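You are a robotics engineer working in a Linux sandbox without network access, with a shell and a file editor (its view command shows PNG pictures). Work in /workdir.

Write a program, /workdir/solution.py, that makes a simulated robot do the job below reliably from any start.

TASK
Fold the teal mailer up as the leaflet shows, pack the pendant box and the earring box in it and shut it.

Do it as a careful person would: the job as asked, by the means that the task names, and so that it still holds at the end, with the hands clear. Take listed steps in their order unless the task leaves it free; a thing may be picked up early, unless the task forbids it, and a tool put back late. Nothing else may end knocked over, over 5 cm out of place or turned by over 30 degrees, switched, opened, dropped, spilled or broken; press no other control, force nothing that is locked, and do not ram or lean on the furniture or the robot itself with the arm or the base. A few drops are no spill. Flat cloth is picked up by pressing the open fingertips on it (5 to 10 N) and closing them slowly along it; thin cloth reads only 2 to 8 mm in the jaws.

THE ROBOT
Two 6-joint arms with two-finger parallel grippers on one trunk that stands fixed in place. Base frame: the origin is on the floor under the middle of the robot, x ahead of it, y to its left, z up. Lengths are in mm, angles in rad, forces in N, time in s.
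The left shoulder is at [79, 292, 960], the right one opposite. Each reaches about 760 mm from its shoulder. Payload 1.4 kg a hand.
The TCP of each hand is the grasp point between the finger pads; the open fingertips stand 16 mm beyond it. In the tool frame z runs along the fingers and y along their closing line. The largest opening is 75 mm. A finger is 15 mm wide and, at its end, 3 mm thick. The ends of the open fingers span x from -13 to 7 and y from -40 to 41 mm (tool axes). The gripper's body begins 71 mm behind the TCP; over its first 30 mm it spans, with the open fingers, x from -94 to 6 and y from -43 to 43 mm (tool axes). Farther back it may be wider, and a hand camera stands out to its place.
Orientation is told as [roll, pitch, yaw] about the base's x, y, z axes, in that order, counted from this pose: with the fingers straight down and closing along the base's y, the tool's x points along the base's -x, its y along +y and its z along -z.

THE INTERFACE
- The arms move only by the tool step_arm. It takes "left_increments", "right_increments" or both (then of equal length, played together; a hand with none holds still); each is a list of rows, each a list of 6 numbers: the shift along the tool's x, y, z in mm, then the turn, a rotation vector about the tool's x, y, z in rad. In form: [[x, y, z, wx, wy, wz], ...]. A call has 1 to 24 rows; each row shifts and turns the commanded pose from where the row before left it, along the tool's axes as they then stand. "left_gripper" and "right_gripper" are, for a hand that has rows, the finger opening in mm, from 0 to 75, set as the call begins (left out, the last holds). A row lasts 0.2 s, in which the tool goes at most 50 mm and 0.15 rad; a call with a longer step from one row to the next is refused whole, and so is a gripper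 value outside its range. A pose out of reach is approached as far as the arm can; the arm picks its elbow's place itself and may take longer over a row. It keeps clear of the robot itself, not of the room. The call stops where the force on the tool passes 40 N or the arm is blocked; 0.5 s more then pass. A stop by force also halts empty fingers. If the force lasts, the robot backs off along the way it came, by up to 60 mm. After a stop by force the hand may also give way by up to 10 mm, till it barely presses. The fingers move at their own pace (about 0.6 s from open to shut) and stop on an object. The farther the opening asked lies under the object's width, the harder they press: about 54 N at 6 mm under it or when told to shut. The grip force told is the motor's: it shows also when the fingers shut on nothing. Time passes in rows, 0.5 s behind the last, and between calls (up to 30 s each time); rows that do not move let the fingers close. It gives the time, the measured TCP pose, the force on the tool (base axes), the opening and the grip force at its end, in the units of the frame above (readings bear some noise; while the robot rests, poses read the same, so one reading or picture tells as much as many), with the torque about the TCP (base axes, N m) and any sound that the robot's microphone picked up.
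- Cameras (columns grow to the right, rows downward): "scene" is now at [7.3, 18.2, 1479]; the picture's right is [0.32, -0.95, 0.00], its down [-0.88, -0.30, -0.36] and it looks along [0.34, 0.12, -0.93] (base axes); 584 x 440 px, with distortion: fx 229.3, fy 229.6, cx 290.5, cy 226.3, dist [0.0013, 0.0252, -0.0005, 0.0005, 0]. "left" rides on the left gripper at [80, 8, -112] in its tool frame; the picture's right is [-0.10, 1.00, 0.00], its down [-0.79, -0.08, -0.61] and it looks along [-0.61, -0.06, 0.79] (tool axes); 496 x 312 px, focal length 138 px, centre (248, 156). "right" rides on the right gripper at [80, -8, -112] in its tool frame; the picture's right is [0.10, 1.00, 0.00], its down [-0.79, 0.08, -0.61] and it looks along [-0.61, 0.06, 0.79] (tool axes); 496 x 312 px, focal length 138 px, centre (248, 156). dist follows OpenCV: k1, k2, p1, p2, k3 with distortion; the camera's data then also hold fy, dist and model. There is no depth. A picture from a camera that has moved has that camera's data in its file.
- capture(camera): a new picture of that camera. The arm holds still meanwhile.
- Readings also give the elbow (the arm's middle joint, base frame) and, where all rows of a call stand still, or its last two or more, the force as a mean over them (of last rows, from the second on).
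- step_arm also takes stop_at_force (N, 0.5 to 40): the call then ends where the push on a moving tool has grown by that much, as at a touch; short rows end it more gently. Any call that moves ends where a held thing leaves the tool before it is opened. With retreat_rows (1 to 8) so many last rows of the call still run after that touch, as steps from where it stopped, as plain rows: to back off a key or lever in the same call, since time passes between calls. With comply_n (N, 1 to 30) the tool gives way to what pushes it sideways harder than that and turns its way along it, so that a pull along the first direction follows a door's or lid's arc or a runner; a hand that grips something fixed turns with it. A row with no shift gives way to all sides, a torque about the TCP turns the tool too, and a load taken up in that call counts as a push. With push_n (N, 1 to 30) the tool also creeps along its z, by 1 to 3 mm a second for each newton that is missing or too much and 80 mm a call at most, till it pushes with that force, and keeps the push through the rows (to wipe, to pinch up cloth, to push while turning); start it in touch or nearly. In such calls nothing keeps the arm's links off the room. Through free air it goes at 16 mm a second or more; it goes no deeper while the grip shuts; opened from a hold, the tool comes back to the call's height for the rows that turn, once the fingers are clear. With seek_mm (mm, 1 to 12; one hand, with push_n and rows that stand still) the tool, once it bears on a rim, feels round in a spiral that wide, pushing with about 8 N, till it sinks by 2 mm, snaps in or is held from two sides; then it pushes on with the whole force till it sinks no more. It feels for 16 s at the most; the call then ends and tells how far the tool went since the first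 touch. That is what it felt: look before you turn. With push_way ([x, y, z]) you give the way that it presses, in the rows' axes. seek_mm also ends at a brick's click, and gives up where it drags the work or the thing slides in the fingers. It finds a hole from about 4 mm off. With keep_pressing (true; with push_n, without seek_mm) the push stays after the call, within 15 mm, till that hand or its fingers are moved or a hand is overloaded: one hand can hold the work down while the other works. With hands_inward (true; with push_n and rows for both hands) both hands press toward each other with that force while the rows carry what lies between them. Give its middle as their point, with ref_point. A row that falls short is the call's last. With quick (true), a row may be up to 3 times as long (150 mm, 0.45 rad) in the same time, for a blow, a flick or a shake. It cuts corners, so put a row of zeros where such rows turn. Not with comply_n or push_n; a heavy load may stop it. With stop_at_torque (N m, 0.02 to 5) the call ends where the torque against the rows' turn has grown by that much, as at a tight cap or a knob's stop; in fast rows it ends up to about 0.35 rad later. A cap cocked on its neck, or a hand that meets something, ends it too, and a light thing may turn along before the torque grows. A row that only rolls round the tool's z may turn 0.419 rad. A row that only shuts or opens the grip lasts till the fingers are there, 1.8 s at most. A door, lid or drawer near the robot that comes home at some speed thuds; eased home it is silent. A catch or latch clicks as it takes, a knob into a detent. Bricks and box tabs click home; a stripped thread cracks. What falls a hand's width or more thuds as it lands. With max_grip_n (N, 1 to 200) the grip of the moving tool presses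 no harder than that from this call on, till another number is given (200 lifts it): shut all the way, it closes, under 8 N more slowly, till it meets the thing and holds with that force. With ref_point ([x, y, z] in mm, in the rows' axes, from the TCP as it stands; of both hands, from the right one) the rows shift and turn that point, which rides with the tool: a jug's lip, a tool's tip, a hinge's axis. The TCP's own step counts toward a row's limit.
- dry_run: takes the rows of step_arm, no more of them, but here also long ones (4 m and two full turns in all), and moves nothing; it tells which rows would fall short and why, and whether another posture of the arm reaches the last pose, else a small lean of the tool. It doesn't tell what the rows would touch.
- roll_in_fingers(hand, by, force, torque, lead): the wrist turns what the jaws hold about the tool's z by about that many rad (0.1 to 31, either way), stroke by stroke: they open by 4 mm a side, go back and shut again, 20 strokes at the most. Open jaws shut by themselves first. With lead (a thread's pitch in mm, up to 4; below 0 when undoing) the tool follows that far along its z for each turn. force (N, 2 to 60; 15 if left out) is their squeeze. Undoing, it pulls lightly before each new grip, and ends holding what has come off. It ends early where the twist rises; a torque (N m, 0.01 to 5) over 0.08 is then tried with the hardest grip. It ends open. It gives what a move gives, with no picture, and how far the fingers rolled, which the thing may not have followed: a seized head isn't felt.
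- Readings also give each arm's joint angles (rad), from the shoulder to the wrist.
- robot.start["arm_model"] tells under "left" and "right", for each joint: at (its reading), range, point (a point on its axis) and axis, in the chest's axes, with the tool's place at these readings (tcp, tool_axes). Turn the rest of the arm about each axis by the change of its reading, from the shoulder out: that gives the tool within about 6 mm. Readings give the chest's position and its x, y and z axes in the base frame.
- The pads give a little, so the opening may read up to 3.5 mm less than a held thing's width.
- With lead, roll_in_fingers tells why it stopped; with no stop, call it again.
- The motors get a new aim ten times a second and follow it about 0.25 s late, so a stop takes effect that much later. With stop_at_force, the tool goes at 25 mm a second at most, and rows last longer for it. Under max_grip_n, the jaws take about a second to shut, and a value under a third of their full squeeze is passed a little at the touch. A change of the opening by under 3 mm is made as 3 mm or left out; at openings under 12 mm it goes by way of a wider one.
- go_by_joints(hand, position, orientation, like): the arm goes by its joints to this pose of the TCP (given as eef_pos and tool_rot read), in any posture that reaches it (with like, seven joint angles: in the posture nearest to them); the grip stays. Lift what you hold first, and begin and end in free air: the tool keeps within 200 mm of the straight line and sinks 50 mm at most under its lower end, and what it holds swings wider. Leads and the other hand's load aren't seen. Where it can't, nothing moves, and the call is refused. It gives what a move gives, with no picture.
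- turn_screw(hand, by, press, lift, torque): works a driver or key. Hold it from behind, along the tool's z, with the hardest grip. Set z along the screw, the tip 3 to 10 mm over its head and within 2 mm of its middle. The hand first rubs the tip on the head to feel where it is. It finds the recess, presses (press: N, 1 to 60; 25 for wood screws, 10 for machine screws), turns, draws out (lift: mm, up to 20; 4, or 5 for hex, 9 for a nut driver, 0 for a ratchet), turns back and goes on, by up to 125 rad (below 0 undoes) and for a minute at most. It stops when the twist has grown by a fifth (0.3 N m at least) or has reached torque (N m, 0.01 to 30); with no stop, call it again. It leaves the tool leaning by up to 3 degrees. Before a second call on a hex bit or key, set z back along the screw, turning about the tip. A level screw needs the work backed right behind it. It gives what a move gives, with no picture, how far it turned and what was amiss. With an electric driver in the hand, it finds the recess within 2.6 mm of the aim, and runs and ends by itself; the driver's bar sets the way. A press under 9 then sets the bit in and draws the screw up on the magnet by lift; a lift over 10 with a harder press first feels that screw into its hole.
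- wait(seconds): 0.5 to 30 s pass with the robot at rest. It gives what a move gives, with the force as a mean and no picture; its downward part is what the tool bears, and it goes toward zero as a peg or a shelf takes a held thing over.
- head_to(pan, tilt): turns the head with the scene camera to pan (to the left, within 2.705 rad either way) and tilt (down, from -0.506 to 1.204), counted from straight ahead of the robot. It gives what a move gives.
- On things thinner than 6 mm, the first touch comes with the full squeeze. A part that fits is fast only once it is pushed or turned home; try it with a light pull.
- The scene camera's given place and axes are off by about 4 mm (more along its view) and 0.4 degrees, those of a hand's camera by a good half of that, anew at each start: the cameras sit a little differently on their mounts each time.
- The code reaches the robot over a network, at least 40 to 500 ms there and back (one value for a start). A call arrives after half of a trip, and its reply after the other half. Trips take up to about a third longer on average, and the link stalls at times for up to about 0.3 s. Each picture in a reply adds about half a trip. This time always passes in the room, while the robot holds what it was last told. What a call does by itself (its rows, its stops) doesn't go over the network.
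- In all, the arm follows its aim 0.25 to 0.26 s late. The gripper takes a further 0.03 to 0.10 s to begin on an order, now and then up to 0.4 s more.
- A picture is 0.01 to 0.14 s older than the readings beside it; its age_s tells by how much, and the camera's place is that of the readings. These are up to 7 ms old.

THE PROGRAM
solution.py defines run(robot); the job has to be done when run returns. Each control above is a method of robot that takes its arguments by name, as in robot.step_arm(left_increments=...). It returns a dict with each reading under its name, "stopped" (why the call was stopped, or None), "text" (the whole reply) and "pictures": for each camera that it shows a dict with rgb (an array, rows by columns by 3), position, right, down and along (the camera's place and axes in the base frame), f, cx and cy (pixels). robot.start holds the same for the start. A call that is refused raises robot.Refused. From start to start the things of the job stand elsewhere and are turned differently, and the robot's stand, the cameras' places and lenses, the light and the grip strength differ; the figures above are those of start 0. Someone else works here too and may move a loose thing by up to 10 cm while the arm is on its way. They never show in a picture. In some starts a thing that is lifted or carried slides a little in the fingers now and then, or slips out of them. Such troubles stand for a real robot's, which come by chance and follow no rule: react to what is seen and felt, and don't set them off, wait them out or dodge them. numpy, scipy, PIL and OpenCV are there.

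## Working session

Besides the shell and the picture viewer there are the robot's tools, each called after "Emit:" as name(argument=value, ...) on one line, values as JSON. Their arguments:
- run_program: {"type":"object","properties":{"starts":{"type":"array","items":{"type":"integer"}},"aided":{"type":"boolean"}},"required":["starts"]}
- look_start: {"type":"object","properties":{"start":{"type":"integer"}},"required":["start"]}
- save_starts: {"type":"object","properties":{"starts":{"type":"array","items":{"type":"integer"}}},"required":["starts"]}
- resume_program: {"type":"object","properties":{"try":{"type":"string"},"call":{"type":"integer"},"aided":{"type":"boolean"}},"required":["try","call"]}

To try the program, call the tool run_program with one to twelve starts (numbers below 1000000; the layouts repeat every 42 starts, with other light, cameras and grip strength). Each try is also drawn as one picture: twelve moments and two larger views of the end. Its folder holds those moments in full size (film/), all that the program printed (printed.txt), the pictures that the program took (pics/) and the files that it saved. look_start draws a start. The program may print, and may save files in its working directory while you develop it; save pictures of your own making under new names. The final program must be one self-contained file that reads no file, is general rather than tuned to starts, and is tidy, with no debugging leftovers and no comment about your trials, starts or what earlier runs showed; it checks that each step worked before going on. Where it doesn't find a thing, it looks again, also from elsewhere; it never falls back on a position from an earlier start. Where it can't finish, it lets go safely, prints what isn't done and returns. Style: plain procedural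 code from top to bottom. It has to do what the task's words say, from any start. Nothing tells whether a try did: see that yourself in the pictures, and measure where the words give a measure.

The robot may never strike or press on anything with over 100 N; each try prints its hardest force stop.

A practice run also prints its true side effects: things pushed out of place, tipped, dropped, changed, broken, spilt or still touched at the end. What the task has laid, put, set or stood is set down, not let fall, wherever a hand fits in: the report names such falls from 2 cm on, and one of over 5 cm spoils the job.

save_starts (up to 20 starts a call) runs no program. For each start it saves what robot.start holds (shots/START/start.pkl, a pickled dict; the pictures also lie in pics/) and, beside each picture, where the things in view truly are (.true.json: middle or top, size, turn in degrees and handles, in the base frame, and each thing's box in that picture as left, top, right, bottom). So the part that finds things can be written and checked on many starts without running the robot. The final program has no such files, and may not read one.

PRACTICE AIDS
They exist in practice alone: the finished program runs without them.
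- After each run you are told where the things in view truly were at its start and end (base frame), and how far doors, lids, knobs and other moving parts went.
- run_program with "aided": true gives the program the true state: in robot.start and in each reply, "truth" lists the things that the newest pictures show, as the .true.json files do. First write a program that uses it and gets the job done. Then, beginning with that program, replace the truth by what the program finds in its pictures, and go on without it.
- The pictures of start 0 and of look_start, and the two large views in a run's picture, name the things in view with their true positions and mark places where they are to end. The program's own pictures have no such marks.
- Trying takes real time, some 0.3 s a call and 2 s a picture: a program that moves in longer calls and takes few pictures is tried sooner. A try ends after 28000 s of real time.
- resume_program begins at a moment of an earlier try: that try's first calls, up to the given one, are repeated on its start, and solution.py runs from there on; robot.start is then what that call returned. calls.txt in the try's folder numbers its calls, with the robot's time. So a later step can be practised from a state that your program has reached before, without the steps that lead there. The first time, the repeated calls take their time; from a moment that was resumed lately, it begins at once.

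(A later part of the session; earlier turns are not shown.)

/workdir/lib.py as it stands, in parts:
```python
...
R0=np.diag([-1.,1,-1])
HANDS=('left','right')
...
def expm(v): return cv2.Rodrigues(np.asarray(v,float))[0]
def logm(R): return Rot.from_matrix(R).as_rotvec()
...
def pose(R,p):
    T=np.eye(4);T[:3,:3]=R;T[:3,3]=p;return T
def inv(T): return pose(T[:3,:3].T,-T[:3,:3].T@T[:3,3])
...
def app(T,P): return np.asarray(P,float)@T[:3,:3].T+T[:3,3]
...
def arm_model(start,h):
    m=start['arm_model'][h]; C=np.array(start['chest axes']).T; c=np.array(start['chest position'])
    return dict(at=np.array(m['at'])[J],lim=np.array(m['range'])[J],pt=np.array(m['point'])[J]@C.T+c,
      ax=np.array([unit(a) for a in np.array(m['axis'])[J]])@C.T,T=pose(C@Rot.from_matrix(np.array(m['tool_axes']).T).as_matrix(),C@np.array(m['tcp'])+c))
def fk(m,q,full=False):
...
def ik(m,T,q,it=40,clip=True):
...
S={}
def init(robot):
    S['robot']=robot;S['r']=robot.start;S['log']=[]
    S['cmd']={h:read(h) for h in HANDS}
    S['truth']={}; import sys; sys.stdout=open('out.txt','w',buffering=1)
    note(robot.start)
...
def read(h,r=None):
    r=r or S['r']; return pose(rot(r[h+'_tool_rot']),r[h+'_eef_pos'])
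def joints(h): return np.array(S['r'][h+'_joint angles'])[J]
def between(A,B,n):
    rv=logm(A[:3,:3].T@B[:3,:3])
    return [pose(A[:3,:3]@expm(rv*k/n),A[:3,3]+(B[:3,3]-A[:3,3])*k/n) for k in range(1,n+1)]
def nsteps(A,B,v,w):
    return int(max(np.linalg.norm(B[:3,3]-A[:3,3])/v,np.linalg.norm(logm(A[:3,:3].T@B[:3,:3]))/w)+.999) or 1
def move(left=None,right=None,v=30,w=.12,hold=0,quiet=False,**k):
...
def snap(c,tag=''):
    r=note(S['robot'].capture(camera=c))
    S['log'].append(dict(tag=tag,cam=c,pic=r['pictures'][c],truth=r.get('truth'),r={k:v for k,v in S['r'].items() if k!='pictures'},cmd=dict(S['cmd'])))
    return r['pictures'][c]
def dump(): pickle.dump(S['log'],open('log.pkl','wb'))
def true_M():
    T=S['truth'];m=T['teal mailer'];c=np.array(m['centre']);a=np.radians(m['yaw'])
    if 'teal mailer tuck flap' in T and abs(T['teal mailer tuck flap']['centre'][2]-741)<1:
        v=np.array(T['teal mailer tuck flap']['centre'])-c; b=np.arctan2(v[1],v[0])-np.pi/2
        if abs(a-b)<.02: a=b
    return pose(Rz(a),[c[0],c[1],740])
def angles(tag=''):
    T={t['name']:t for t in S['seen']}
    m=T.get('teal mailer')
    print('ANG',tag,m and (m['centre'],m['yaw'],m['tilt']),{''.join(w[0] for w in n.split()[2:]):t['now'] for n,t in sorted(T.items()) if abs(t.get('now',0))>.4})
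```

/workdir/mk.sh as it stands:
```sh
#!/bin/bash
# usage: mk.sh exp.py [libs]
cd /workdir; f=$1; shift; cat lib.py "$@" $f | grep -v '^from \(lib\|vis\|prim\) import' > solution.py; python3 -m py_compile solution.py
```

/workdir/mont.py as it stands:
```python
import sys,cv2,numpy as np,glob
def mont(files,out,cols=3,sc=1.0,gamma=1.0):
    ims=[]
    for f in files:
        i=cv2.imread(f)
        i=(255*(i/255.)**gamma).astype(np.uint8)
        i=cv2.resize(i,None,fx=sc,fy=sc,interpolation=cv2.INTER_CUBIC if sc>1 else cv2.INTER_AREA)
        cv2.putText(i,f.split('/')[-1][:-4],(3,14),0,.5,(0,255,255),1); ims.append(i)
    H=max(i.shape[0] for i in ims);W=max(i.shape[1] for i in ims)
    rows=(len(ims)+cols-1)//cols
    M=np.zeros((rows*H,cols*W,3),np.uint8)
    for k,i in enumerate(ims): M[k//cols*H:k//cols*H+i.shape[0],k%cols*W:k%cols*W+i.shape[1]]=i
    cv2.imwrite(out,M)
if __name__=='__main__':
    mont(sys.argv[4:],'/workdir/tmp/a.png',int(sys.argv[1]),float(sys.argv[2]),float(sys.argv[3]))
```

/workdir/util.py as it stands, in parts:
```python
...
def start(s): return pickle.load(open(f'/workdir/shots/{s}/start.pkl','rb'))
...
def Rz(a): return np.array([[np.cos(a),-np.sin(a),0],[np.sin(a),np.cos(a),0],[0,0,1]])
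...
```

```bash
cd /workdir; tail -5 runs/007_start15/out.txt; grep -c STOP runs/007_start15/out.txt; cat > fit0.py <<'E'
from lib import *
from util import proj
from scipy.optimize import least_squares
from scipy.ndimage import map_coordinates
half=[(0,-104),(7,-107),(10,-114),(90,-114),(90,-112),(112,-112),(137,-97.5),(137,-54),None,(137,-52),(156.3,-52),(156.3,-48.5),(224,-45.5),(224,-10),None,(224,10),(224,45.5),(156.3,48.5),(156.3,52),(137,52),None,(137,54),(137,97.5),(112,112),(92,112),None,(100,122),(120,138),(136,159),(136,186),(82,205),(82,214),None,(77,214),(77,252),(72,265),(59,270),(0,270)]
P=[];N=[]
for a,b in zip(half,half[1:]):
    if a is None or b is None: continue
    a=np.array(a,float);b=np.array(b,float);L=np.linalg.norm(b-a)
    if L<8: continue
    n=int(L/4);d=(b-a)/L
    for t in np.linspace(2,L-2,n):
        p=a+d*t;P+=[[p[0],p[1],3],[-p[0],p[1],3]];N+=[[d[1],-d[0],0],[-d[1],-d[0],0]]
P=np.array(P);N=np.array(N)
def camT(p): return pose(Rot.from_matrix(np.stack([p['right'],p['down'],p['along']],1)).as_matrix(),p['position'])
def pr(p,C,X):
    d=app(inv(C),X);z=np.maximum(d[...,2:],1);return d[...,:2]/z*p['f']+[p['cx'],p['cy']]
def fit(p,C,off=0):
    im=cv2.GaussianBlur(p['rgb'].astype(np.float32),(0,0),.7)
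    t=((im[...,1]+im[...,2])/2-im[...,0])/(im.sum(-1)+30)*3
    lum=im.mean(-1)
    for rng in (22,14,8,4,3,3):
        X=P.copy(); X[:,2]=np.where(((C[:3,3]-P)*N).sum(1)>0,.5,3)
        u=pr(p,C,X);u2=pr(p,C,X+np.cross([0,0,1],N));tn=u2-u;tn/=np.linalg.norm(tn,axis=1,keepdims=True)+1e-9
        n=np.stack([tn[:,1],-tn[:,0]],1);n*=np.sign(((pr(p,C,X+N)-u)*n).sum(1))[:,None]
        s=np.arange(-rng-3,rng+3.1,.5);Q=u[:,None]+s[None,:,None]*n[:,None]-off
        v=map_coordinates(t,[Q[...,1],Q[...,0]],order=1,cval=np.nan)
        l=map_coordinates(im[...,0],[Q[...,1],Q[...,0]],order=1,cval=np.nan)
        g=np.where((v[:,:-12]>.15)&(v[:,12:]<-.1),l[:,8:-4]-l[:,4:-8],0);g=np.nan_to_num(g)
        k=g.argmax(1);ok=(g.max(1)>10)&(app(inv(C),X)[:,2]>20)
        w=np.clip(g-.6*g.max(1,keepdims=True),0,None)*(np.abs(np.arange(g.shape[1])-k[:,None])<5)
        d=(w*s[6:-6]).sum(1)/(w.sum(1)+1e-9)
        tgt=u+d[:,None]*n
        f=lambda x:((pr(p,C@pose(expm(x[:3]/200),x[3:]),X[ok])-tgt[ok])*n[ok]).sum(1)
        r=least_squares(lambda x:np.r_[f(x),x*.03],np.zeros(6),loss='cauchy',f_scale=max(.4,rng/6))
        C=C@pose(expm(r.x[:3]/200),r.x[3:])
    return C,ok.sum(),np.median(np.abs(f(r.x)))
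if __name__=='__main__':
  import sys
  L=pickle.load(open(sys.argv[1]+'/log.pkl','rb'));out=[]
  for e in L:
    S['truth']={t['name']:t for t in e['truth']}
    if 'teal mailer' not in S['truth']: continue
    M=true_M();p=e['pic'];C0=inv(M)@camT(p);C,n,res=fit(p,C0)
    h=e['cam'];T0=inv(M)@read(h,e['r']);T=C@inv(C0)@T0
    print(h,n,round(res,2),M[:2,3],'dp',M[:3,:3]@(T[:3,3]-T0[:3,3]),'dR',np.degrees(M[:3,:3]@logm(T[:3,:3]@T0[:3,:3].T)),'tool',np.degrees(logm(T0[:3,:3].T@T[:3,:3])),np.degrees(np.array(e['r'][h+'_joint angles'])[J]).astype(int))
    out.append(dict(e,C=C,M=M,n=n,res=res))
  pickle.dump(out,open('tmp/cal_'+sys.argv[1].split('/')[-1]+'.pkl','wb'))
E
python3 fit0.py runs/007_start15
```

```text
[ 4.9 -7.2 -7.9] 102.6
  103.6 right cmd [384.3 126.6 827. ] err [ 0.2 -1.7 -3.8] [-0.7  0.3 -0.6] F [ 2.7  2.7 -1.2] w 75.0 []
[ 5.7  5.1 -1.3] 104.8
  105.7 right cmd [405.1  46.3 806.7] err [ 2.1 -0.2  1.4] [-0.4 -0.8 -0.5] F [-4.2 -3.3  0.4] w 75.0 []
  109.0 right cmd [ 300. -300.  950.] err [ 2.5  1.6 -1.5] [ 0.4 -0.3 -0.7] F [ 1.1 -0.2  0.9] w 75.0 []
0
left 160 0.17 [446.  45.] dp [-9.4 -3.1  6.2] dR [-3.  -3.1 -0.2] tool [ 2.4 -3.5 -0.6] [29 58 54 31 91 20]
left 222 0.13 [446.  45.] dp [-3.3 -1.3  2.5] dR [-2.1 -3.2  1.1] tool [ 1.1 -3.8 -0.7] [18 50 76 42 82  4]
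left 196 0.22 [446.  45.] dp [-4.7 -7.2  0.4] dR [-2.7 -3.2  1.1] tool [ 2.8 -1.6 -2.8] [ 28  36 101  35 115  46]
left 227 0.22 [446.  45.] dp [-7.  -6.2 -3.8] dR [-3.6 -2.5  1.4] tool [ 1.3 -3.1 -3.2] [ 43  54  71  53 117   7]
left 156 0.26 [446.  45.] dp [-2.  -2.5  2.2] dR [-2.7 -1.3  0.7] tool [-1.5 -2.5 -0.7] [ 38  47  77  44  85 -54]
left 186 0.21 [446.  45.] dp [-5.3 -3.2  8. ] dR [-1.9 -2.8  1.1] tool [ 2.8 -2.1 -0.8] [25 36 92 20 84 55]
left 302 0.22 [446.  45.] dp [-2.8 -5.6  2.8] dR [-2.6 -2.9  1.3] tool [ 3.4 -1.5 -1.8] [28 31 91 47 95 56]
left 227 0.26 [446.  45.] dp [-3.3 -4.1 -1.9] dR [-2.6 -3.2  1. ] tool [-2.3 -3.5 -1. ] [ 24  51  61  74  92 -48]
left 274 0.16 [446.  45.] dp [-7.  -1.6  5.5] dR [-3.4 -2.7  0.6] tool [-2.1 -3.3 -1.8] [ 29  16 120  13  97 -48]
left 215 0.2 [446.  45.] dp [-4.4 -5.1 -1.7] dR [-3.  -3.4  1.3] tool [ 3.1 -1.9 -2.9] [ 31  46  77  56 113  45]
left 209 0.17 [446.  45.] dp [-4.9 -4.3  4.8] dR [-2.6 -3.4  0.4] tool [ 2.7 -2.9 -1.8] [ 22  26 111  17 105  31]
left 198 0.19 [446.  45.] dp [-5.  -4.8  7.3] dR [-2.5 -2.8  0.7] tool [ 3.6 -0.6 -1.2] [32 43 82 29 93 76]
left 221 0.24 [446.  45.] dp [-2.3  2.1 -0.1] dR [-1.3 -3.9  1.3] tool [ 3.2 -2.7  0.9] [ 6 71 39 79 61 35]
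left 209 0.18 [446.  45.] dp [-8.4 -5.5 -4.8] dR [-3.8 -2.5  1.4] tool [ 0.8 -3.  -3.6] [ 41  36  94  54 125 -10]
left 203 0.22 [446.  45.] dp [-3.7 -2.6  4. ] dR [-2.1 -3.6  0.6] tool [ 2.6 -2.9 -1.5] [15 34 90 38 99 28]
left 248 0.19 [446.  45.] dp [-6.9 -7.4  1.4] dR [-3.2 -2.7  0.8] tool [ 2.  -2.7 -2.6] [ 39  42  73  45 113  28]
left 285 0.19 [446.  45.] dp [-1.5 -0.2  2.6] dR [-1.5 -3.3  1.5] tool [ 3.3 -2.1  0.1] [10 41 86 53 65 43]
left 190 0.14 [446.  45.] dp [-4.7 -4.5  6.8] dR [-2.4 -3.   0.9] tool [ 3.4 -1.6 -1. ] [27 44 85 29 88 58]
left 113 0.21 [446.  45.] dp [-4.2 -1.2  2.5] dR [-2.7 -1.8  0.7] tool [-1.9 -2.7  0.5] [ 39  57  57  45  62 -46]
left 223 0.18 [446.  45.] dp [-8.2 -5.9  0.2] dR [-3.3 -1.8  0.4] tool [ 1.6 -2.8 -1.9] [ 48  50  62  41 108  17]
left 222 0.18 [446.  45.] dp [-3.6 -2.4  0.9] dR [-2.2 -3.6  1. ] tool [ 2.5 -3.3 -1.2] [19 59 45 72 92 25]
left 313 0.14 [446.  45.] dp [-5.8 -2.7  9.2] dR [-2.3 -3.1  0.8] tool [ 2.8 -2.6 -0.8] [ 23   9 133   3  84  43]
right 206 0.18 [446.  45.] dp [ -4.1 -15.1 -11.1] dR [-1.5  5.2 -2.6] tool [-3.6  2.5  4.2] [ 35  62  54  37  77 -48]
right 200 0.21 [446.  45.] dp [ -0.1 -17.3 -15.7] dR [-2.7  4.3 -1.6] tool [-1.6  4.6  2.3] [ 55  43  85  16  92 -11]
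right 253 0.09 [446.  45.] dp [  4.8 -13.4 -11.7] dR [-1.2  4.4 -1.9] tool [2.6 3.4 2.4] [ 41  36 104   1  95  43]
right 238 0.27 [446.  45.] dp [  1.4 -16.1  -8. ] dR [-2.5  3.9 -2.6] tool [0.1 4.5 2.8] [50 47 68 44 91  7]
right 175 0.2 [446.  45.] dp [  4.  -13.4 -13.5] dR [-1.4  4.7 -2. ] tool [2.2 3.9 2.9] [41 55 66 13 89 29]
right 243 0.15 [446.  45.] dp [ -1.8 -10.3  -8.3] dR [-0.6  4.9 -2.4] tool [-1.1  4.1  3.6] [ 30  33 113   2  83  -8]
right 274 0.2 [447.  45.] dp [  4.4 -19.6  -7.5] dR [-1.7  1.1 -2.7] tool [-3.   1.6  0.6] [ 54  73  39  79 132 -53]
right 165 0.22 [447.  45.] dp [  1.9 -19.2  -7.9] dR [-2.5  2.7 -3. ] tool [-3.2  3.2  1.5] [ 53  70  42  66 111 -36]
right 271 0.15 [447.  45.] dp [  0.4 -10.   -3. ] dR [-1.   5.7 -2.4] tool [-0.9  3.7  5. ] [25 43 82 32 63 -3]
right 223 0.13 [447.  45.] dp [  3.4 -14.6 -10. ] dR [-1.2  2.2 -2.4] tool [-1.7  3.   0.6] [ 49  47  74  50 126 -20]
right 288 0.14 [447.  45.] dp [  3.8 -12.2  -4.9] dR [-1.8  3.8 -3.1] tool [1.4 3.9 3.1] [38 52 60 54 91 22]
right 219 0.21 [447.  45.] dp [  7.  -12.   -4.3] dR [-1.6  2.9 -3.1] tool [3.  2.5 2.3] [ 39  54  58  61 103  55]
right 179 0.22 [447.  45.] dp [-14.3 -22.1  -9.8] dR [-1.7  4.1 -3.1] tool [-4.2  1.1  3.2] [ 34  79  16  76  88 -67]
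right 265 0.17 [447.  45.] dp [ 9.5 -5.5  2.6] dR [ 0.8  1.6 -2.8] tool [-1.3  0.9  2.9] [ 36  55  55  51 102 -30]
right 238 0.23 [447.  45.] dp [ -0.3 -12.9  -2.8] dR [-2.5  4.5 -2.9] tool [-1.1  4.1  4.1] [ 37  54  57  59  76 -10]
right 213 0.12 [447.  45.] dp [ 5.2 -9.4  0.4] dR [-2.3  4.7 -3.1] tool [1.5 3.1 5. ] [28 69 37 74 65 30]
right 236 0.19 [447.  45.] dp [ -5.1 -12.8  -9.6] dR [-0.9  5.  -3. ] tool [-4.   1.8  3.9] [ 29  60  51  51  82 -55]
right 193 0.14 [445.  61.] dp [  2.7 -16.1 -15.9] dR [-1.9  4.4 -2.3] tool [-0.9  4.5  2.7] [51 55 75 12 96 -6]
right 188 0.23 [445.  61.] dp [ -3.7 -17.5  -4.6] dR [-1.9  3.6 -4.3] tool [-3.8  2.   4.1] [ 37  57  60  59  93 -56]
right 198 0.17 [445.  61.] dp [  8.1 -14.9  -8.8] dR [-1.6  2.3 -3.3] tool [3.7 1.8 1.4] [ 48  54  72  45 122  66]
right 197 0.12 [445.  61.] dp [  8.5 -14.   -9.1] dR [-2.8  4.4 -3.4] tool [3.9 1.6 4.6] [44 51 70 37 77 65]
right 189 0.12 [445.  61.] dp [  4.3 -12.2  -1.4] dR [-2.7  4.1 -4.2] tool [1.  3.7 5.2] [38 66 41 68 77 18]
```

```bash
cd /workdir; cat > cal0.py <<'E'
from fit0 import *
import util,sys
D=pickle.load(open('tmp/cal_007_start15.pkl','rb'));st=util.start(15)
def grav(m,q):
    T,A,Pp=fk(m,q,True)
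    ms=[(1,(Pp[1]+Pp[2])/2,1.4),(2,(Pp[2]+Pp[3])/2,1.0),(3,Pp[4],.45),(4,Pp[5],.4),(5,app(T,[-44,0,-110]),.7)]
    return np.array([sum(np.cross(c-Pp[i],[0,0,-9.81*w])@A[i] for k,c,w in ms if k>=i) for i in range(6)])/1000
for h in HANDS:
    m=arm_model(st,h);E=[e for e in D if e['cam']==h]
    if h=='right': E=E[:11]+E[12:13]+E[14:]
    qs=[np.array(e['r'][h+'_joint angles'])[J] for e in E]
    print(h,'fk-read',np.array([fk(m,q)[:3,3]-read(h,e['r'])[:3,3] for q,e in zip(qs,E)]).std(0))
    G=[grav(m,q) for q in qs]
    Qc=[ik(m,e['cmd'][h],q)[0]-q for q,e in zip(qs,E)]
    for mode in range(4):
        def f(x):
            o=[]
            for e,q,g,dq in zip(E,qs,G,Qc):
                T0=read(h,e['r']);K=inv(T0)@camT(e['pic'])
                d=x[:6]/100+(mode>=1)*x[12:18]/100*g+(mode==2)*x[18:24]*dq+(mode==3)*x[18:24]/100*np.tanh(g*3)
                T=fk(m,q+d)@inv(fk(m,q))@T0@K@pose(expm(x[6:9]/100),x[9:12])@inv(K)
                Tt=pose(Rz(x[24]/100),[x[25],x[26],0])@e['M']@e['C']@inv(K)
                o.append(np.r_[T[:3,3]-Tt[:3,3],150*logm(T[:3,:3]@Tt[:3,:3].T)])
            return np.array(o)
        r=least_squares(lambda x:np.r_[f(x).ravel(),x[:6]*.1,x[6:9]*2,x[9:12]*.4,x[12:24]*.2,x[24:]*2],np.zeros(27))
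        np.set_printoptions(precision=2)
        print(mode,f(r.x).std(0),'\n   ',r.x[:6],r.x[6:12],r.x[12:18],r.x[18:24],r.x[24:])
E
python3 cal0.py
```

```text
left fk-read [0.3 0.3 0.3]
0 [1.07 0.85 0.86 0.7  0.61 0.74] 
    [ 3.2   0.    1.11 -6.87 -1.46  1.61] [-0.81 -0.19 -0.15 -0.31 -0.21 -4.89] [-0.  0.  0. -0.  0.  0.] [-0. -0. -0.  0.  0. -0.] [-3.66  1.14 -0.45]
1 [1.05 0.86 0.76 0.67 0.69 0.72] 
    [ 2.97 -1.67 -0.03 -7.12 -1.49  1.6 ] [-0.72 -0.11 -0.08 -0.51 -0.71 -3.7 ] [ 0.    0.07  0.42 -0.1   1.25 -0.03] [ 0.  0. -0.  0. -0.  0.] [-3.43  1.1  -0.24]
2 [0.95 0.81 0.73 0.67 0.69 0.71] 
    [ 2.89 -1.7  -0.01 -7.09 -1.58  1.57] [-0.73 -0.1  -0.07 -0.55 -0.77 -4.02] [ 0.    0.08  0.4  -0.17  0.01 -0.03] [-1.18 -0.07 -0.06 -0.07 -0.34 -0.07] [-3.41  1.1  -0.19]
3 [1.08 0.84 0.76 0.66 0.65 0.72] 
    [ 2.98 -1.29 -0.11 -7.17 -1.48  1.6 ] [-0.71 -0.12 -0.08 -0.51 -0.71 -3.7 ] [ 0.    0.07  0.43 -0.39  0.68 -0.03] [-0.   -0.32 -0.03  0.3   0.22 -0.09] [-3.44  1.1  -0.24]
right fk-read [0.29 0.31 0.34]
0 [2.48 1.38 1.22 0.76 1.08 1.17] 
    [-4.69  2.41 -1.6   7.12 -1.46  3.53] [-0.28  0.09 -0.15  3.31  1.61  0.77] [ 0. -0. -0.  0. -0. -0.] [ 0.  0.  0. -0.  0. -0.] [-2.11 -1.    1.47]
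1 [2.07 1.51 1.26 1.17 0.67 1.17] 
    [-4.28  2.96 -3.81  7.03 -1.47  3.25] [-0.29  0.18 -0.07  3.28  0.98  2.  ] [-0.   -0.01  0.15  1.61 -1.18 -0.  ] [ 0. -0.  0.  0.  0.  0.] [-1.46 -0.77  1.41]
2 [1.6  1.22 1.04 1.04 0.92 1.03] 
    [-4.61  2.47 -4.93  6.12 -1.81  3.24] [-0.09  0.02 -0.2   3.47  1.32  1.79] [-0.   -0.02  0.57  1.57 -3.16  0.  ] [-0.02 -0.43 -0.57  0.17 -0.55 -0.32] [-1.77 -0.82  1.16]
3 [2.07 1.53 1.23 1.16 0.63 1.16] 
    [-4.31  2.41 -3.03  6.75 -1.49  3.23] [-0.29  0.18 -0.07  3.34  1.01  1.92] [-0.   -0.01  0.15  1.24 -3.53 -0.  ] [ 0.    0.59 -0.75  0.6   0.93 -0.  ] [-1.48 -0.78  1.41]
```

```bash
cd /workdir
sed -i 's/Tt=pose(Rz(x\[24\]\/100),\[x\[25\],x\[26\],0\])@/Tt=pose(np.eye(3),-x[24:27])@/; s/x\[24:\]\*2/x[24:]*.1/' cal0.py; python3 cal0.py
```

```text
left fk-read [0.3 0.3 0.3]
0 [0.92 0.88 0.84 0.68 0.59 0.71] 
    [-0.72  0.49 -0.15 -6.33 -1.51  1.38] [-0.66 -0.17 -0.12 -0.44 -0.25 -4.46] [ 0. -0. -0. -0.  0.  0.] [-0.  0. -0. -0. -0.  0.] [-14.91   2.55  -0.59]
1 [0.82 0.88 0.75 0.58 0.63 0.69] 
    [-0.92 -0.57 -1.43 -6.42 -1.53  1.2 ] [-0.56 -0.17 -0.1  -0.64 -0.84 -3.37] [ 0.    0.04  0.31  0.38  0.5  -0.01] [ 0. -0.  0.  0.  0.  0.] [-15.3    1.74  -0.97]
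2 [0.76 0.8  0.69 0.55 0.63 0.68] 
    [-1.04 -0.86 -1.2  -6.29 -1.63  1.11] [-0.56 -0.16 -0.1  -0.69 -0.88 -3.73] [ 0.    0.07  0.24  0.35 -0.64 -0.01] [-1.26 -0.11 -0.2  -0.07 -0.31 -0.06] [-15.37   1.42  -1.43]
3 [0.87 0.85 0.75 0.56 0.59 0.69] 
    [-0.93 -0.37 -1.29 -6.51 -1.52  1.19] [-0.55 -0.18 -0.11 -0.64 -0.85 -3.36] [ 0.    0.04  0.34 -0.03 -0.51 -0.01] [ 0.   -0.09 -0.32  0.42  0.39 -0.04] [-15.4    1.72  -0.9 ]
right fk-read [0.29 0.31 0.34]
0 [2.1  1.07 1.13 0.44 0.49 1.16] 
    [-0.46  1.88 -1.9   8.06 -1.18  5.46] [-0.44  0.03 -0.22  4.03  2.    0.5 ] [-0. -0.  0. -0.  0. -0.] [ 0. -0.  0.  0.  0.  0.] [15.06 -8.56 -3.76]
1 [1.86 0.96 1.21 0.52 0.45 1.16] 
    [-0.66 -0.23 -0.8   8.78 -1.16  5.24] [-0.45  0.11 -0.15  3.92  1.58  1.1 ] [-0.    0.14 -0.45  1.52 -0.91 -0.  ] [ 0. -0. -0. -0. -0.  0.] [13.7  -8.32 -7.7 ]
2 [1.31 0.62 0.99 0.62 0.77 1.  ] 
    [-0.78  3.01 -3.56  6.31 -1.41  5.14] [-0.36 -0.03 -0.26  4.01  1.41  1.2 ] [-0.   -0.04  0.32  1.18 -1.7   0.  ] [ 0.18 -0.4  -0.57  0.16 -0.28 -0.49] [13.67 -7.84  0.69]
3 [1.85 0.97 1.19 0.54 0.43 1.16] 
    [-0.66  0.33 -0.83  8.29 -1.15  5.22] [-0.47  0.11 -0.15  3.95  1.54  1.07] [ 0.    0.11 -0.4   1.16 -0.85 -0.  ] [-0.    0.08 -0.21  0.53 -0.04 -0.01] [13.59 -8.43 -6.38]
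```

```bash
cd /workdir; cat > prim.py <<'E'
from lib import *
CAL={15:{'left':([-0.72,0.49,-0.15,-6.33,-1.51,1.38],[-14.91,2.55,-0.59]),'right':([-0.46,1.88,-1.9,8.06,-1.18,5.46],[15.06,-8.56,-3.76])}}
TIP=16.
def setup(robot,start0,cal):
    init(robot)
    S['arm']={h:arm_model(start0,h) for h in HANDS}
    S['cal']={h:(np.array(cal[h][0])/100,np.array(cal[h][1])) for h in HANDS}
    S['q']={h:joints(h) for h in HANDS}
    S['F']=true_M()
    S['goal']={h:actual(h) for h in HANDS}
def to_true(h,T,q):
    m=S['arm'][h];dq,t=S['cal'][h];q=ik(m,T,q,clip=False)[0]
    return pose(np.eye(3),t)@fk(m,q+dq)
def actual(h):
    "tip pose in the mailer frame"
    return inv(S['F'])@to_true(h,read(h),joints(h))@pose(np.eye(3),[0,0,TIP])
def to_read(h,T):
    m=S['arm'][h];dq,t=S['cal'][h]
    q,e=ik(m,pose(np.eye(3),-t)@S['F']@T@pose(np.eye(3),[0,0,-TIP]),S['q'][h]+dq,clip=False)
    q=q-dq;mg=np.minimum(q-m['lim'][:,0],m['lim'][:,1]-q)
    if e>1 or mg.min()<.02: raise Exception(f'unreachable {h} {T[:3,3]} e={e:.1f} q={np.degrees(q)}')
    S['q'][h]=q
    return fk(m,q)
def P(p,yaw,pitch=0,roll=0):
    "tip at p; yaw (deg) = direction of the hand's back (-x) in the mailer frame; pitch>0: fingers point toward that direction; roll>0: fingers point to its left"
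    return pose(Rz(np.radians(yaw))@expm([np.radians(roll),0,0])@expm([0,-np.radians(pitch),0])@R0,p)
def go(left=None,right=None,v=30,w=.12,hold=0,say=True,**k):
    paths={h:[S['goal'][h]]+(list(g) if isinstance(g,list) else [g]) for h,g in(('left',left),('right',right)) if g is not None}
    L=max(len(p) for p in paths.values())
    for p in paths.values(): p+=[p[-1]]*(L-len(p))
    seq={h:[] for h in paths}
    for i in range(L-1):
        n=max(nsteps(p[i],p[i+1],v,w) for p in paths.values())
        for h,p in paths.items(): seq[h]+=between(p[i],p[i+1],n)
    r=move(**{h:[to_read(h,T) for T in s] for h,s in seq.items()},v=49,w=.148,hold=hold,quiet=True,**k)
    for h in seq:
        S['goal'][h]=actual(h) if r['stopped'] else seq[h][-1]
        if say:
            A=actual(h);G=seq[h][-1]
            print(f"{r['clock']:6.1f}",h[0],'goal',G[:3,3],'is',A[:3,3],'rot',np.degrees(logm(A[:3,:3]@G[:3,:3].T)),'F',np.array(r[h+'_force'])@S['F'][:3,:3],'w',r[h+'_width'],*[l for l in r['text'].split('\n') if 'sound' in l or 'hear' in l or 'click' in l])
    return r
def look(c='scene',tag=''):
    snap(c,tag);angles(tag)
E
cat > e2.py <<'E'
from prim import *
def run(robot):
    setup(robot,robot.start,CAL[15])
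    go(left=P([-150,-60,100],60),right=P([120,0,100],120),left_gripper=0,right_gripper=60)
    go(left=P([-170,-100,20],60),right=P([110,0,20],120))
    for z in (10,6,4,2,0,-2,-4,-6,-8,-10,-6,-2,2,10):
        go(left=P([-170,-100,z],60),right=P([110,0,z+3],120),hold=2)
    go(right=P([110,0,-5],120),hold=2)
    # lift the left inner wall by its edge, flat face of the finger
    go(left=P([-240,-30,20],90));go(left=P([-240,-30,-3],90),hold=1)
    for x in (-232,-228,-224,-220,-216):
        go(left=P([x,-30,-2],90),hold=1)
    look('left','touch')
    for z in (2,6,10,15,20,30):
        go(left=P([-216+z*z/120,-30,z],90),hold=1);look('left')
    look()
    go(left=P([-240,-30,40],90));look('left')
    dump()
E
./mk.sh e2.py prim.py
```

```text
(no output)
```

Emit:
run_program(starts=[15], aided=true)

```text
start 15: the program ran to its end; ended at 38 s after 40 calls; force stops 0; side effects: parcel is still touched; parcel right side is still touched; picture: runs/008_start15/film.png
truly, at the start (base frame, mm): teal mailer middle [446.0, 45.0, 741.0], turned -75.0 degrees; pendant box middle [646.0, -106.0, 762.0], turned -159.0 degrees; teal mailer inside top [450.0, 46.0, 743.0], turned -75.0 degrees; earring box middle [674.0, -192.0, 761.0], turned -159.0 degrees; teal mailer left inner wall middle [398.0, 233.0, 741.0], turned to -0.0 degrees (shut 90.0, open 0.0); mailer leaflet middle [601.0, 436.0, 873.0], turned -47.0 degrees; teal mailer left wall top middle [406.0, 200.0, 741.0], turned to -0.0 degrees (shut 90.0, open 0.0); teal mailer left outer wall middle [415.0, 166.0, 741.0], turned to -0.0 degrees (shut 90.0, open 0.0); teal mailer left front ear middle [339.0, 133.0, 741.0], turned to -0.0 degrees (shut 90.0, open 0.0); teal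 mailer left back ear middle [497.0, 175.0, 741.0], turned to 0.0 degrees (shut 90.0, open 0.0)
truly, at the end (base frame, mm): teal mailer middle [446.0, 45.0, 741.0], turned -75.0 degrees; pendant box middle [646.0, -106.0, 762.0], turned -159.0 degrees; teal mailer inside top [450.0, 46.0, 743.0], turned -75.0 degrees; earring box middle [674.0, -192.0, 761.0], turned -159.0 degrees; teal mailer right outer wall middle [478.0, -76.0, 741.0], turned to 0.0 degrees (shut 90.0, open 0.0); teal mailer right wall top middle [487.0, -110.0, 741.0], turned to 0.0 degrees (shut 90.0, open 0.0); teal mailer left inner wall middle [398.0, 233.0, 742.0], turned to -0.0 degrees (shut 90.0, open 0.0); teal mailer right front ear middle [396.0, -84.0, 741.0], turned to 0.0 degrees (shut 90.0, open 0.0); teal mailer right back ear middle [554.0, -43.0, 741.0], turned to 0.0 degrees (shut 90.0, open 0.0); teal mailer right inner wall middle [495.0, -142.0, 742.0], turned to -0.0 degrees (shut 90.0, open 0.0); teal mailer left wall top middle [406.0, 200.0, 742.0], turned to -0.0 degrees (shut 90.0, open 0.0); teal mailer left outer wall middle [415.0, 166.0, 742.0], turned to -0.0 degrees (shut 90.0, open 0.0); teal mailer front wall middle [366.0, 24.0, 741.0], turned to 0.0 degrees (shut 90.0, open 0.0); teal mailer back wall middle [527.0, 66.0, 742.0], turned to 0.0 degrees (shut 90.0, open 0.0); teal mailer left front ear middle [339.0, 133.0, 742.0], turned to -0.0 degrees (shut 90.0, open 0.0); teal mailer right lid wing middle [632.0, -15.0, 741.0], turned to 0.0 degrees (shut 90.0, open 0.0)
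truly, parts that move: teal mailer left inner wall turns from 90 (shut) to 0 (open) degrees: -0 at the start, -0 to -0 on the way, -0 at the end; teal mailer left wall top turns from 90 (shut) to 0 (open) degrees: -0 at the start, -0 to -0 on the way, -0 at the end; teal mailer left outer wall turns from 90 (shut) to 0 (open) degrees: -0 at the start, -0 to -0 on the way, -0 at the end; teal mailer left front ear turns from 90 (shut) to 0 (open) degrees: -0 at the start, -0 to -0 on the way, -0 at the end; teal mailer left back ear turns from 90 (shut) to 0 (open) degrees: 0 at the start, 0 to 0 on the way, -0 at the end; teal mailer right outer wall turns from 90 (shut) to 0 (open) degrees: -0 at the start, -0 to -0 on the way, 0 at the end; teal mailer right wall top turns from 90 (shut) to 0 (open) degrees: -0 at the start, -0 to -0 on the way, 0 at the end; teal mailer right front ear turns from 90 (shut) to 0 (open) degrees: -0 at the start, -0 to -0 on the way, 0 at the end
```

```bash
cd /workdir; cat $(ls -d runs/* | tail -1)/out.txt
```

```text
   3.8 l goal [-150.  -60.  100.] is [-151.8  -61.7  100.7] rot [-0.4  0.  -0.6] F [-0.8 -1.9  0.8] w 0.0
   3.8 r goal [120.   0. 100.] is [115.1   7.5 100.1] rot [ 2.2  1.1 -0.5] F [ 1.  -2.5  0.7] w 60.0
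   5.2 l goal [-170. -100.   20.] is [-173.6 -103.9   22.4] rot [-1.2  0.6 -0.4] F [-1.2 -0.5  0.8] w 0.0
   5.2 r goal [110.   0.  20.] is [110.3  -2.6  24.3] rot [-0.4  0.2  0.5] F [ 0.2 -0.7  1.7] w 60.0
   6.3 l goal [-170. -100.   10.] is [-170.7 -100.1   11.1] rot [-0.3 -0.1 -0.4] F [-0.3  0.4  1.2] w 0.0
   6.3 r goal [110.   0.  13.] is [108.7  -0.2  16.2] rot [0.2 0.3 0.5] F [ 0.1 -0.4  0.4] w 60.0
   7.5 l goal [-170. -100.    6.] is [-170.4  -99.3    7.6] rot [-0.2 -0.2 -0.3] F [ 0.1 -1.1  1.9] w 0.0
   7.5 r goal [110.   0.   9.] is [109.3  -0.3  11.7] rot [0.1 0.3 0.5] F [ 0.8 -2.   0.9] w 60.0
   8.7 l goal [-170. -100.    4.] is [-170.3  -99.4    5.9] rot [-0.2 -0.2 -0.3] F [-0.3 -0.8  1.7] w 0.0
   8.7 r goal [110.   0.   7.] is [108.4   0.4  10.3] rot [0.2 0.4 0.5] F [-0.8  0.   1.4] w 60.0
   9.9 l goal [-170. -100.    2.] is [-170.4  -99.8    3.8] rot [-0.3 -0.2 -0.3] F [ 0.3 -0.6  1.6] w 0.0
   9.9 r goal [110.   0.   5.] is [108.6   0.3   8.4] rot [0.3 0.3 0.5] F [ 0. -1.  1.] w 60.0
  11.0 l goal [-170. -100.    0.] is [-170.5  -99.7    2. ] rot [-0.2 -0.1 -0.3] F [-0.1  0.7  1.1] w 0.0
  11.0 r goal [110.   0.   3.] is [108.5   0.3   6.7] rot [0.3 0.3 0.5] F [-0.4 -1.   0.5] w 60.0
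  12.2 l goal [-170. -100.   -2.] is [-170.7 -100.     0.2] rot [-0.2 -0.2 -0.3] F [0.4 0.6 0.7] w 0.0
  12.2 r goal [110.   0.   1.] is [108.4  -0.1   4.2] rot [0.2 0.3 0.4] F [ 1.  -1.5  1.7] w 60.0
  13.4 l goal [-170. -100.   -4.] is [-171.1  -99.9   -2.3] rot [-0.3 -0.1 -0.2] F [-0.8 -0.9  1.5] w 0.0
  13.4 r goal [110.   0.  -1.] is [108.7  -0.3   2. ] rot [0.2 0.3 0.4] F [-0.9 -0.3  1.9] w 60.0
  14.5 l goal [-170. -100.   -6.] is [-171.  -100.1   -4.1] rot [-0.3 -0.1 -0.2] F [-0.   0.3  3.5] w 0.0
  14.5 r goal [110.   0.  -3.] is [109.1  -1.   -0.2] rot [-0.1  0.2  0.4] F [-0.7 -0.6  2.6] w 60.0
  15.7 l goal [-170. -100.   -8.] is [-171.1 -100.3   -4.3] rot [-0.4 -0.  -0.2] F [1.1 2.  9.2] w 0.0
  15.7 r goal [110.   0.  -5.] is [108.9  -1.1  -0.5] rot [-0.1  0.2  0.4] F [ 0.3 -1.   3.7] w 60.0
  16.9 l goal [-170. -100.  -10.] is [-171.3 -100.5   -4.6] rot [-0.4 -0.  -0.2] F [ 1.1  2.  15.1] w 0.0
  16.9 r goal [110.   0.  -7.] is [109.   -1.2  -1. ] rot [-0.1  0.2  0.4] F [0.3 0.7 6.7] w 60.0
  18.1 l goal [-170. -100.   -6.] is [-171.1 -100.    -4.1] rot [-0.3 -0.1 -0.2] F [0.7 0.1 4.7] w 0.0
  18.1 r goal [110.   0.  -3.] is [109.   -1.2  -0.5] rot [-0.   0.1  0.5] F [0.2 0.1 4.5] w 60.0
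  19.2 l goal [-170. -100.   -2.] is [-170.6 -100.    -2.9] rot [-0.2 -0.2 -0.3] F [ 1.2  1.8 -1.4] w 0.0
  19.2 r goal [110.   0.   1.] is [109.   -0.9   0.4] rot [0.1 0.1 0.5] F [ 1.4 -3.4 -0.9] w 60.0
  20.4 l goal [-170. -100.    2.] is [-170.9 -100.4    0.3] rot [-0.3 -0.1 -0.3] F [-0.8  0.3 -0.8] w 0.0
  20.4 r goal [110.   0.   5.] is [108.5   0.1   3.1] rot [0.2 0.2 0.5] F [ 0.8 -1.3 -1.2] w 60.0
  21.6 l goal [-170. -100.   10.] is [-171.2 -100.5    8.6] rot [-0.3 -0.1 -0.3] F [-0.7  0.5 -1.5] w 0.0
  21.6 r goal [110.   0.  13.] is [109.5  -1.2   8.5] rot [-0.2  0.1  0.5] F [ 0.2  0.5 -2.1] w 60.0
  22.7 r goal [110.   0.  -5.] is [109.2  -2.2  -0.8] rot [-0.3  0.1  0.5] F [-0.3  0.4  6.2] w 60.0
  24.3 l goal [-240.  -30.   20.] is [-240.1  -27.6   19.7] rot [ 0.6 -0.2 -0.9] F [-1.  -1.5  1.3] w 0.0
  25.3 l goal [-240.  -30.   -3.] is [-240.6  -30.7   -0.9] rot [-0.2  0.  -0.3] F [-0.2  0.5  0.9] w 0.0
  26.2 l goal [-232.  -30.   -2.] is [-232.7  -29.3   -1.4] rot [ 0.2 -0.  -0.4] F [ 0.3 -1.2  0.9] w 0.0
  27.2 l goal [-228.  -30.   -2.] is [-228.6  -28.7   -1.6] rot [ 0.3 -0.1 -0.4] F [-0.4 -1.5  1. ] w 0.0
  28.2 l goal [-224.  -30.   -2.] is [-224.9  -28.5   -1.2] rot [ 0.2 -0.1 -0.4] F [-0.9 -1.2  0.4] w 0.0
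  29.1 l goal [-220.  -30.   -2.] is [-221.4  -28.6   -1.4] rot [ 0.2 -0.2 -0.4] F [-0.8 -0.8  1.1] w 0.0
  30.1 l goal [-216.  -30.   -2.] is [-217.2  -28.9   -1.3] rot [ 0.2 -0.1 -0.4] F [-1.2 -1.8  0.7] w 0.0
ANG touch ([446.0, 45.0, 741.0], -75.0, 0) {}
  31.2 l goal [-216.  -30.    2.] is [-218.1  -30.3   -0.2] rot [-0.1 -0.  -0.4] F [ 0.1 -0.3 -1.3] w 0.0
ANG  ([446.0, 45.0, 741.0], -75.0, 0) {}
  32.3 l goal [-215.7  -30.     6. ] is [-217.8  -29.9    3.8] rot [-0.2 -0.  -0.4] F [ 0.5  0.4 -0.5] w 0.0
ANG  ([446.0, 45.0, 741.0], -75.0, 0) {}
  33.3 l goal [-215.2  -30.    10. ] is [-217.4  -30.     7.8] rot [-0.2 -0.  -0.4] F [ 0.1 -0.5 -0.7] w 0.0
ANG  ([446.0, 45.0, 741.0], -75.0, 0) {}
  34.4 l goal [-214.1  -30.    15. ] is [-216.5  -29.8   12.8] rot [-0.2 -0.  -0.4] F [-0.2  0.4 -1.1] w 0.0
ANG  ([446.0, 45.0, 741.0], -75.0, 0) {}
  35.5 l goal [-212.7  -30.    20. ] is [-214.5  -29.8   18.4] rot [-0.1 -0.  -0.4] F [-0.4 -0.1 -1.5] w 0.0
ANG  ([446.0, 45.0, 741.0], -75.0, 0) {}
  36.6 l goal [-208.5  -30.    30. ] is [-210.7  -29.5   28.8] rot [ 0.1 -0.1 -0.4] F [-0.1 -0.3 -1.3] w 0.0
ANG  ([446.0, 45.0, 741.0], -75.0, 0) {}
ANG  ([446.0, 45.0, 741.0], -75.0, 0) {}
  37.8 l goal [-240.  -30.   40.] is [-238.9  -29.    38.8] rot [ 0.3 -0.   0.9] F [ 0.5  1.9 -0.4] w 0.0
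ANG  ([446.0, 45.0, 741.0], -75.0, 0) {}
```

```bash
cd /workdir
sed -i 's/^TIP=16./TIP=12.3/' prim.py
cat > e2.py <<'E'
from prim import *
def run(robot):
    setup(robot,robot.start,CAL[15])
    go(left=P([-150,-60,100],60),right=P([120,0,100],120),left_gripper=0,right_gripper=60)
    go(left=P([-240,-30,20],90),right=P([60,0,20],120))
    go(right=P([60,0,-4],120),hold=2)
    # lift the left inner wall by its edge, flat face of the finger
    go(left=P([-240,-30,-3],90),hold=1)
    for x in (-232,-228,-224,-220,-216):
        go(left=P([x,-30,-2],90),hold=1)
    look('left','touch')
    for z in (2,6,10,15,20,30):
        go(left=P([-217+z*z/120,-30,z],90),hold=1);look('left')
    look()
    go(left=P([-240,-30,40],90));look('left')
    # front wall
    go(left=P([-50,-130,30],0));go(left=P([-50,-126,-3],0),hold=1)
    for y in (-120,-116,-112,-108):
        go(left=P([-50,y,-2],0),hold=1)
    look('left','touch')
    for z in (2,6,10,15,20,30,40):
        go(left=P([-50,-108+z*z/120,z],0),hold=1);look('left')
    look()
    go(left=P([-50,-130,45],0));look('left')
    dump()
E
./mk.sh e2.py prim.py
```

```text
(no output)
```

Emit:
run_program(starts=[15], aided=true)

```text
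start 15: the program ran to its end; ended at 34 s after 49 calls; force stops 0; side effects: parcel is still touched; picture: runs/009_start15/film.png
truly, at the start (base frame, mm): teal mailer middle [446.0, 45.0, 741.0], turned -75.0 degrees; pendant box middle [646.0, -106.0, 762.0], turned -159.0 degrees; teal mailer inside top [450.0, 46.0, 743.0], turned -75.0 degrees; earring box middle [674.0, -192.0, 761.0], turned -159.0 degrees; teal mailer left inner wall middle [398.0, 233.0, 741.0], turned to -0.0 degrees (shut 90.0, open 0.0); mailer leaflet middle [601.0, 436.0, 873.0], turned -47.0 degrees; teal mailer left wall top middle [406.0, 200.0, 741.0], turned to -0.0 degrees (shut 90.0, open 0.0); teal mailer left outer wall middle [415.0, 166.0, 741.0], turned to -0.0 degrees (shut 90.0, open 0.0); teal mailer left front ear middle [339.0, 133.0, 741.0], turned to -0.0 degrees (shut 90.0, open 0.0); teal mailer left back ear middle [497.0, 175.0, 741.0], turned to 0.0 degrees (shut 90.0, open 0.0)
truly, at the end (base frame, mm): teal mailer middle [446.0, 45.0, 741.0], turned -75.0 degrees; pendant box middle [646.0, -106.0, 762.0], turned -159.0 degrees; teal mailer inside top [450.0, 46.0, 743.0], turned -75.0 degrees; earring box middle [674.0, -192.0, 761.0], turned -159.0 degrees; teal mailer left front ear middle [339.0, 133.0, 742.0], turned to 0.0 degrees (shut 90.0, open 0.0); teal mailer right outer wall middle [478.0, -76.0, 742.0], turned to 0.0 degrees (shut 90.0, open 0.0); teal mailer right front ear middle [396.0, -85.0, 742.0], turned to 0.0 degrees (shut 90.0, open 0.0); teal mailer left outer wall middle [415.0, 166.0, 742.0], turned to 0.0 degrees (shut 90.0, open 0.0); teal mailer left wall top middle [406.0, 200.0, 742.0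], turned to -0.0 degrees (shut 90.0, open 0.0); teal mailer front wall middle [366.0, 24.0, 741.0], turned to 0.0 degrees (shut 90.0, open 0.0); teal mailer right wall top middle [487.0, -110.0, 742.0], turned to -0.0 degrees (shut 90.0, open 0.0); teal mailer right back ear middle [554.0, -43.0, 742.0], turned to 0.0 degrees (shut 90.0, open 0.0); teal mailer back wall middle [527.0, 66.0, 742.0], turned to 0.0 degrees (shut 90.0, open 0.0); teal mailer left inner wall middle [397.0, 232.0, 742.0], turned to 0.0 degrees (shut 90.0, open 0.0); teal mailer right inner wall middle [495.0, -143.0, 742.0], turned to -0.0 degrees (shut 90.0, open 0.0); teal mailer left back ear middle [497.0, 174.0, 742.0], turned to -0.0 degrees (shut 90.0, open 0.0)
truly, parts that move: teal mailer left inner wall turns from 90 (shut) to 0 (open) degrees: -0 at the start, -0 to 6.7 on the way, 0 at the end; teal mailer left wall top turns from 90 (shut) to 0 (open) degrees: -0 at the start, -0 to 7.2 on the way, -0 at the end; teal mailer left outer wall turns from 90 (shut) to 0 (open) degrees: -0 at the start, -0 to 5.8 on the way, 0 at the end; teal mailer left front ear turns from 90 (shut) to 0 (open) degrees: -0 at the start, -0 to -0 on the way, 0 at the end; teal mailer left back ear turns from 90 (shut) to 0 (open) degrees: 0 at the start, 0 to 0 on the way, -0 at the end; teal mailer right outer wall turns from 90 (shut) to 0 (open) degrees: -0 at the start, -0 to -0 on the way, 0 at the end; teal mailer right wall top turns from 90 (shut) to 0 (open) degrees: -0 at the start, -0 to -0 on the way, -0 at the end; teal mailer right inner wall turns from 90 (shut) to 0 (open) degrees: -0 at the start, -0 to -0 on the way, -0 at the end
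```

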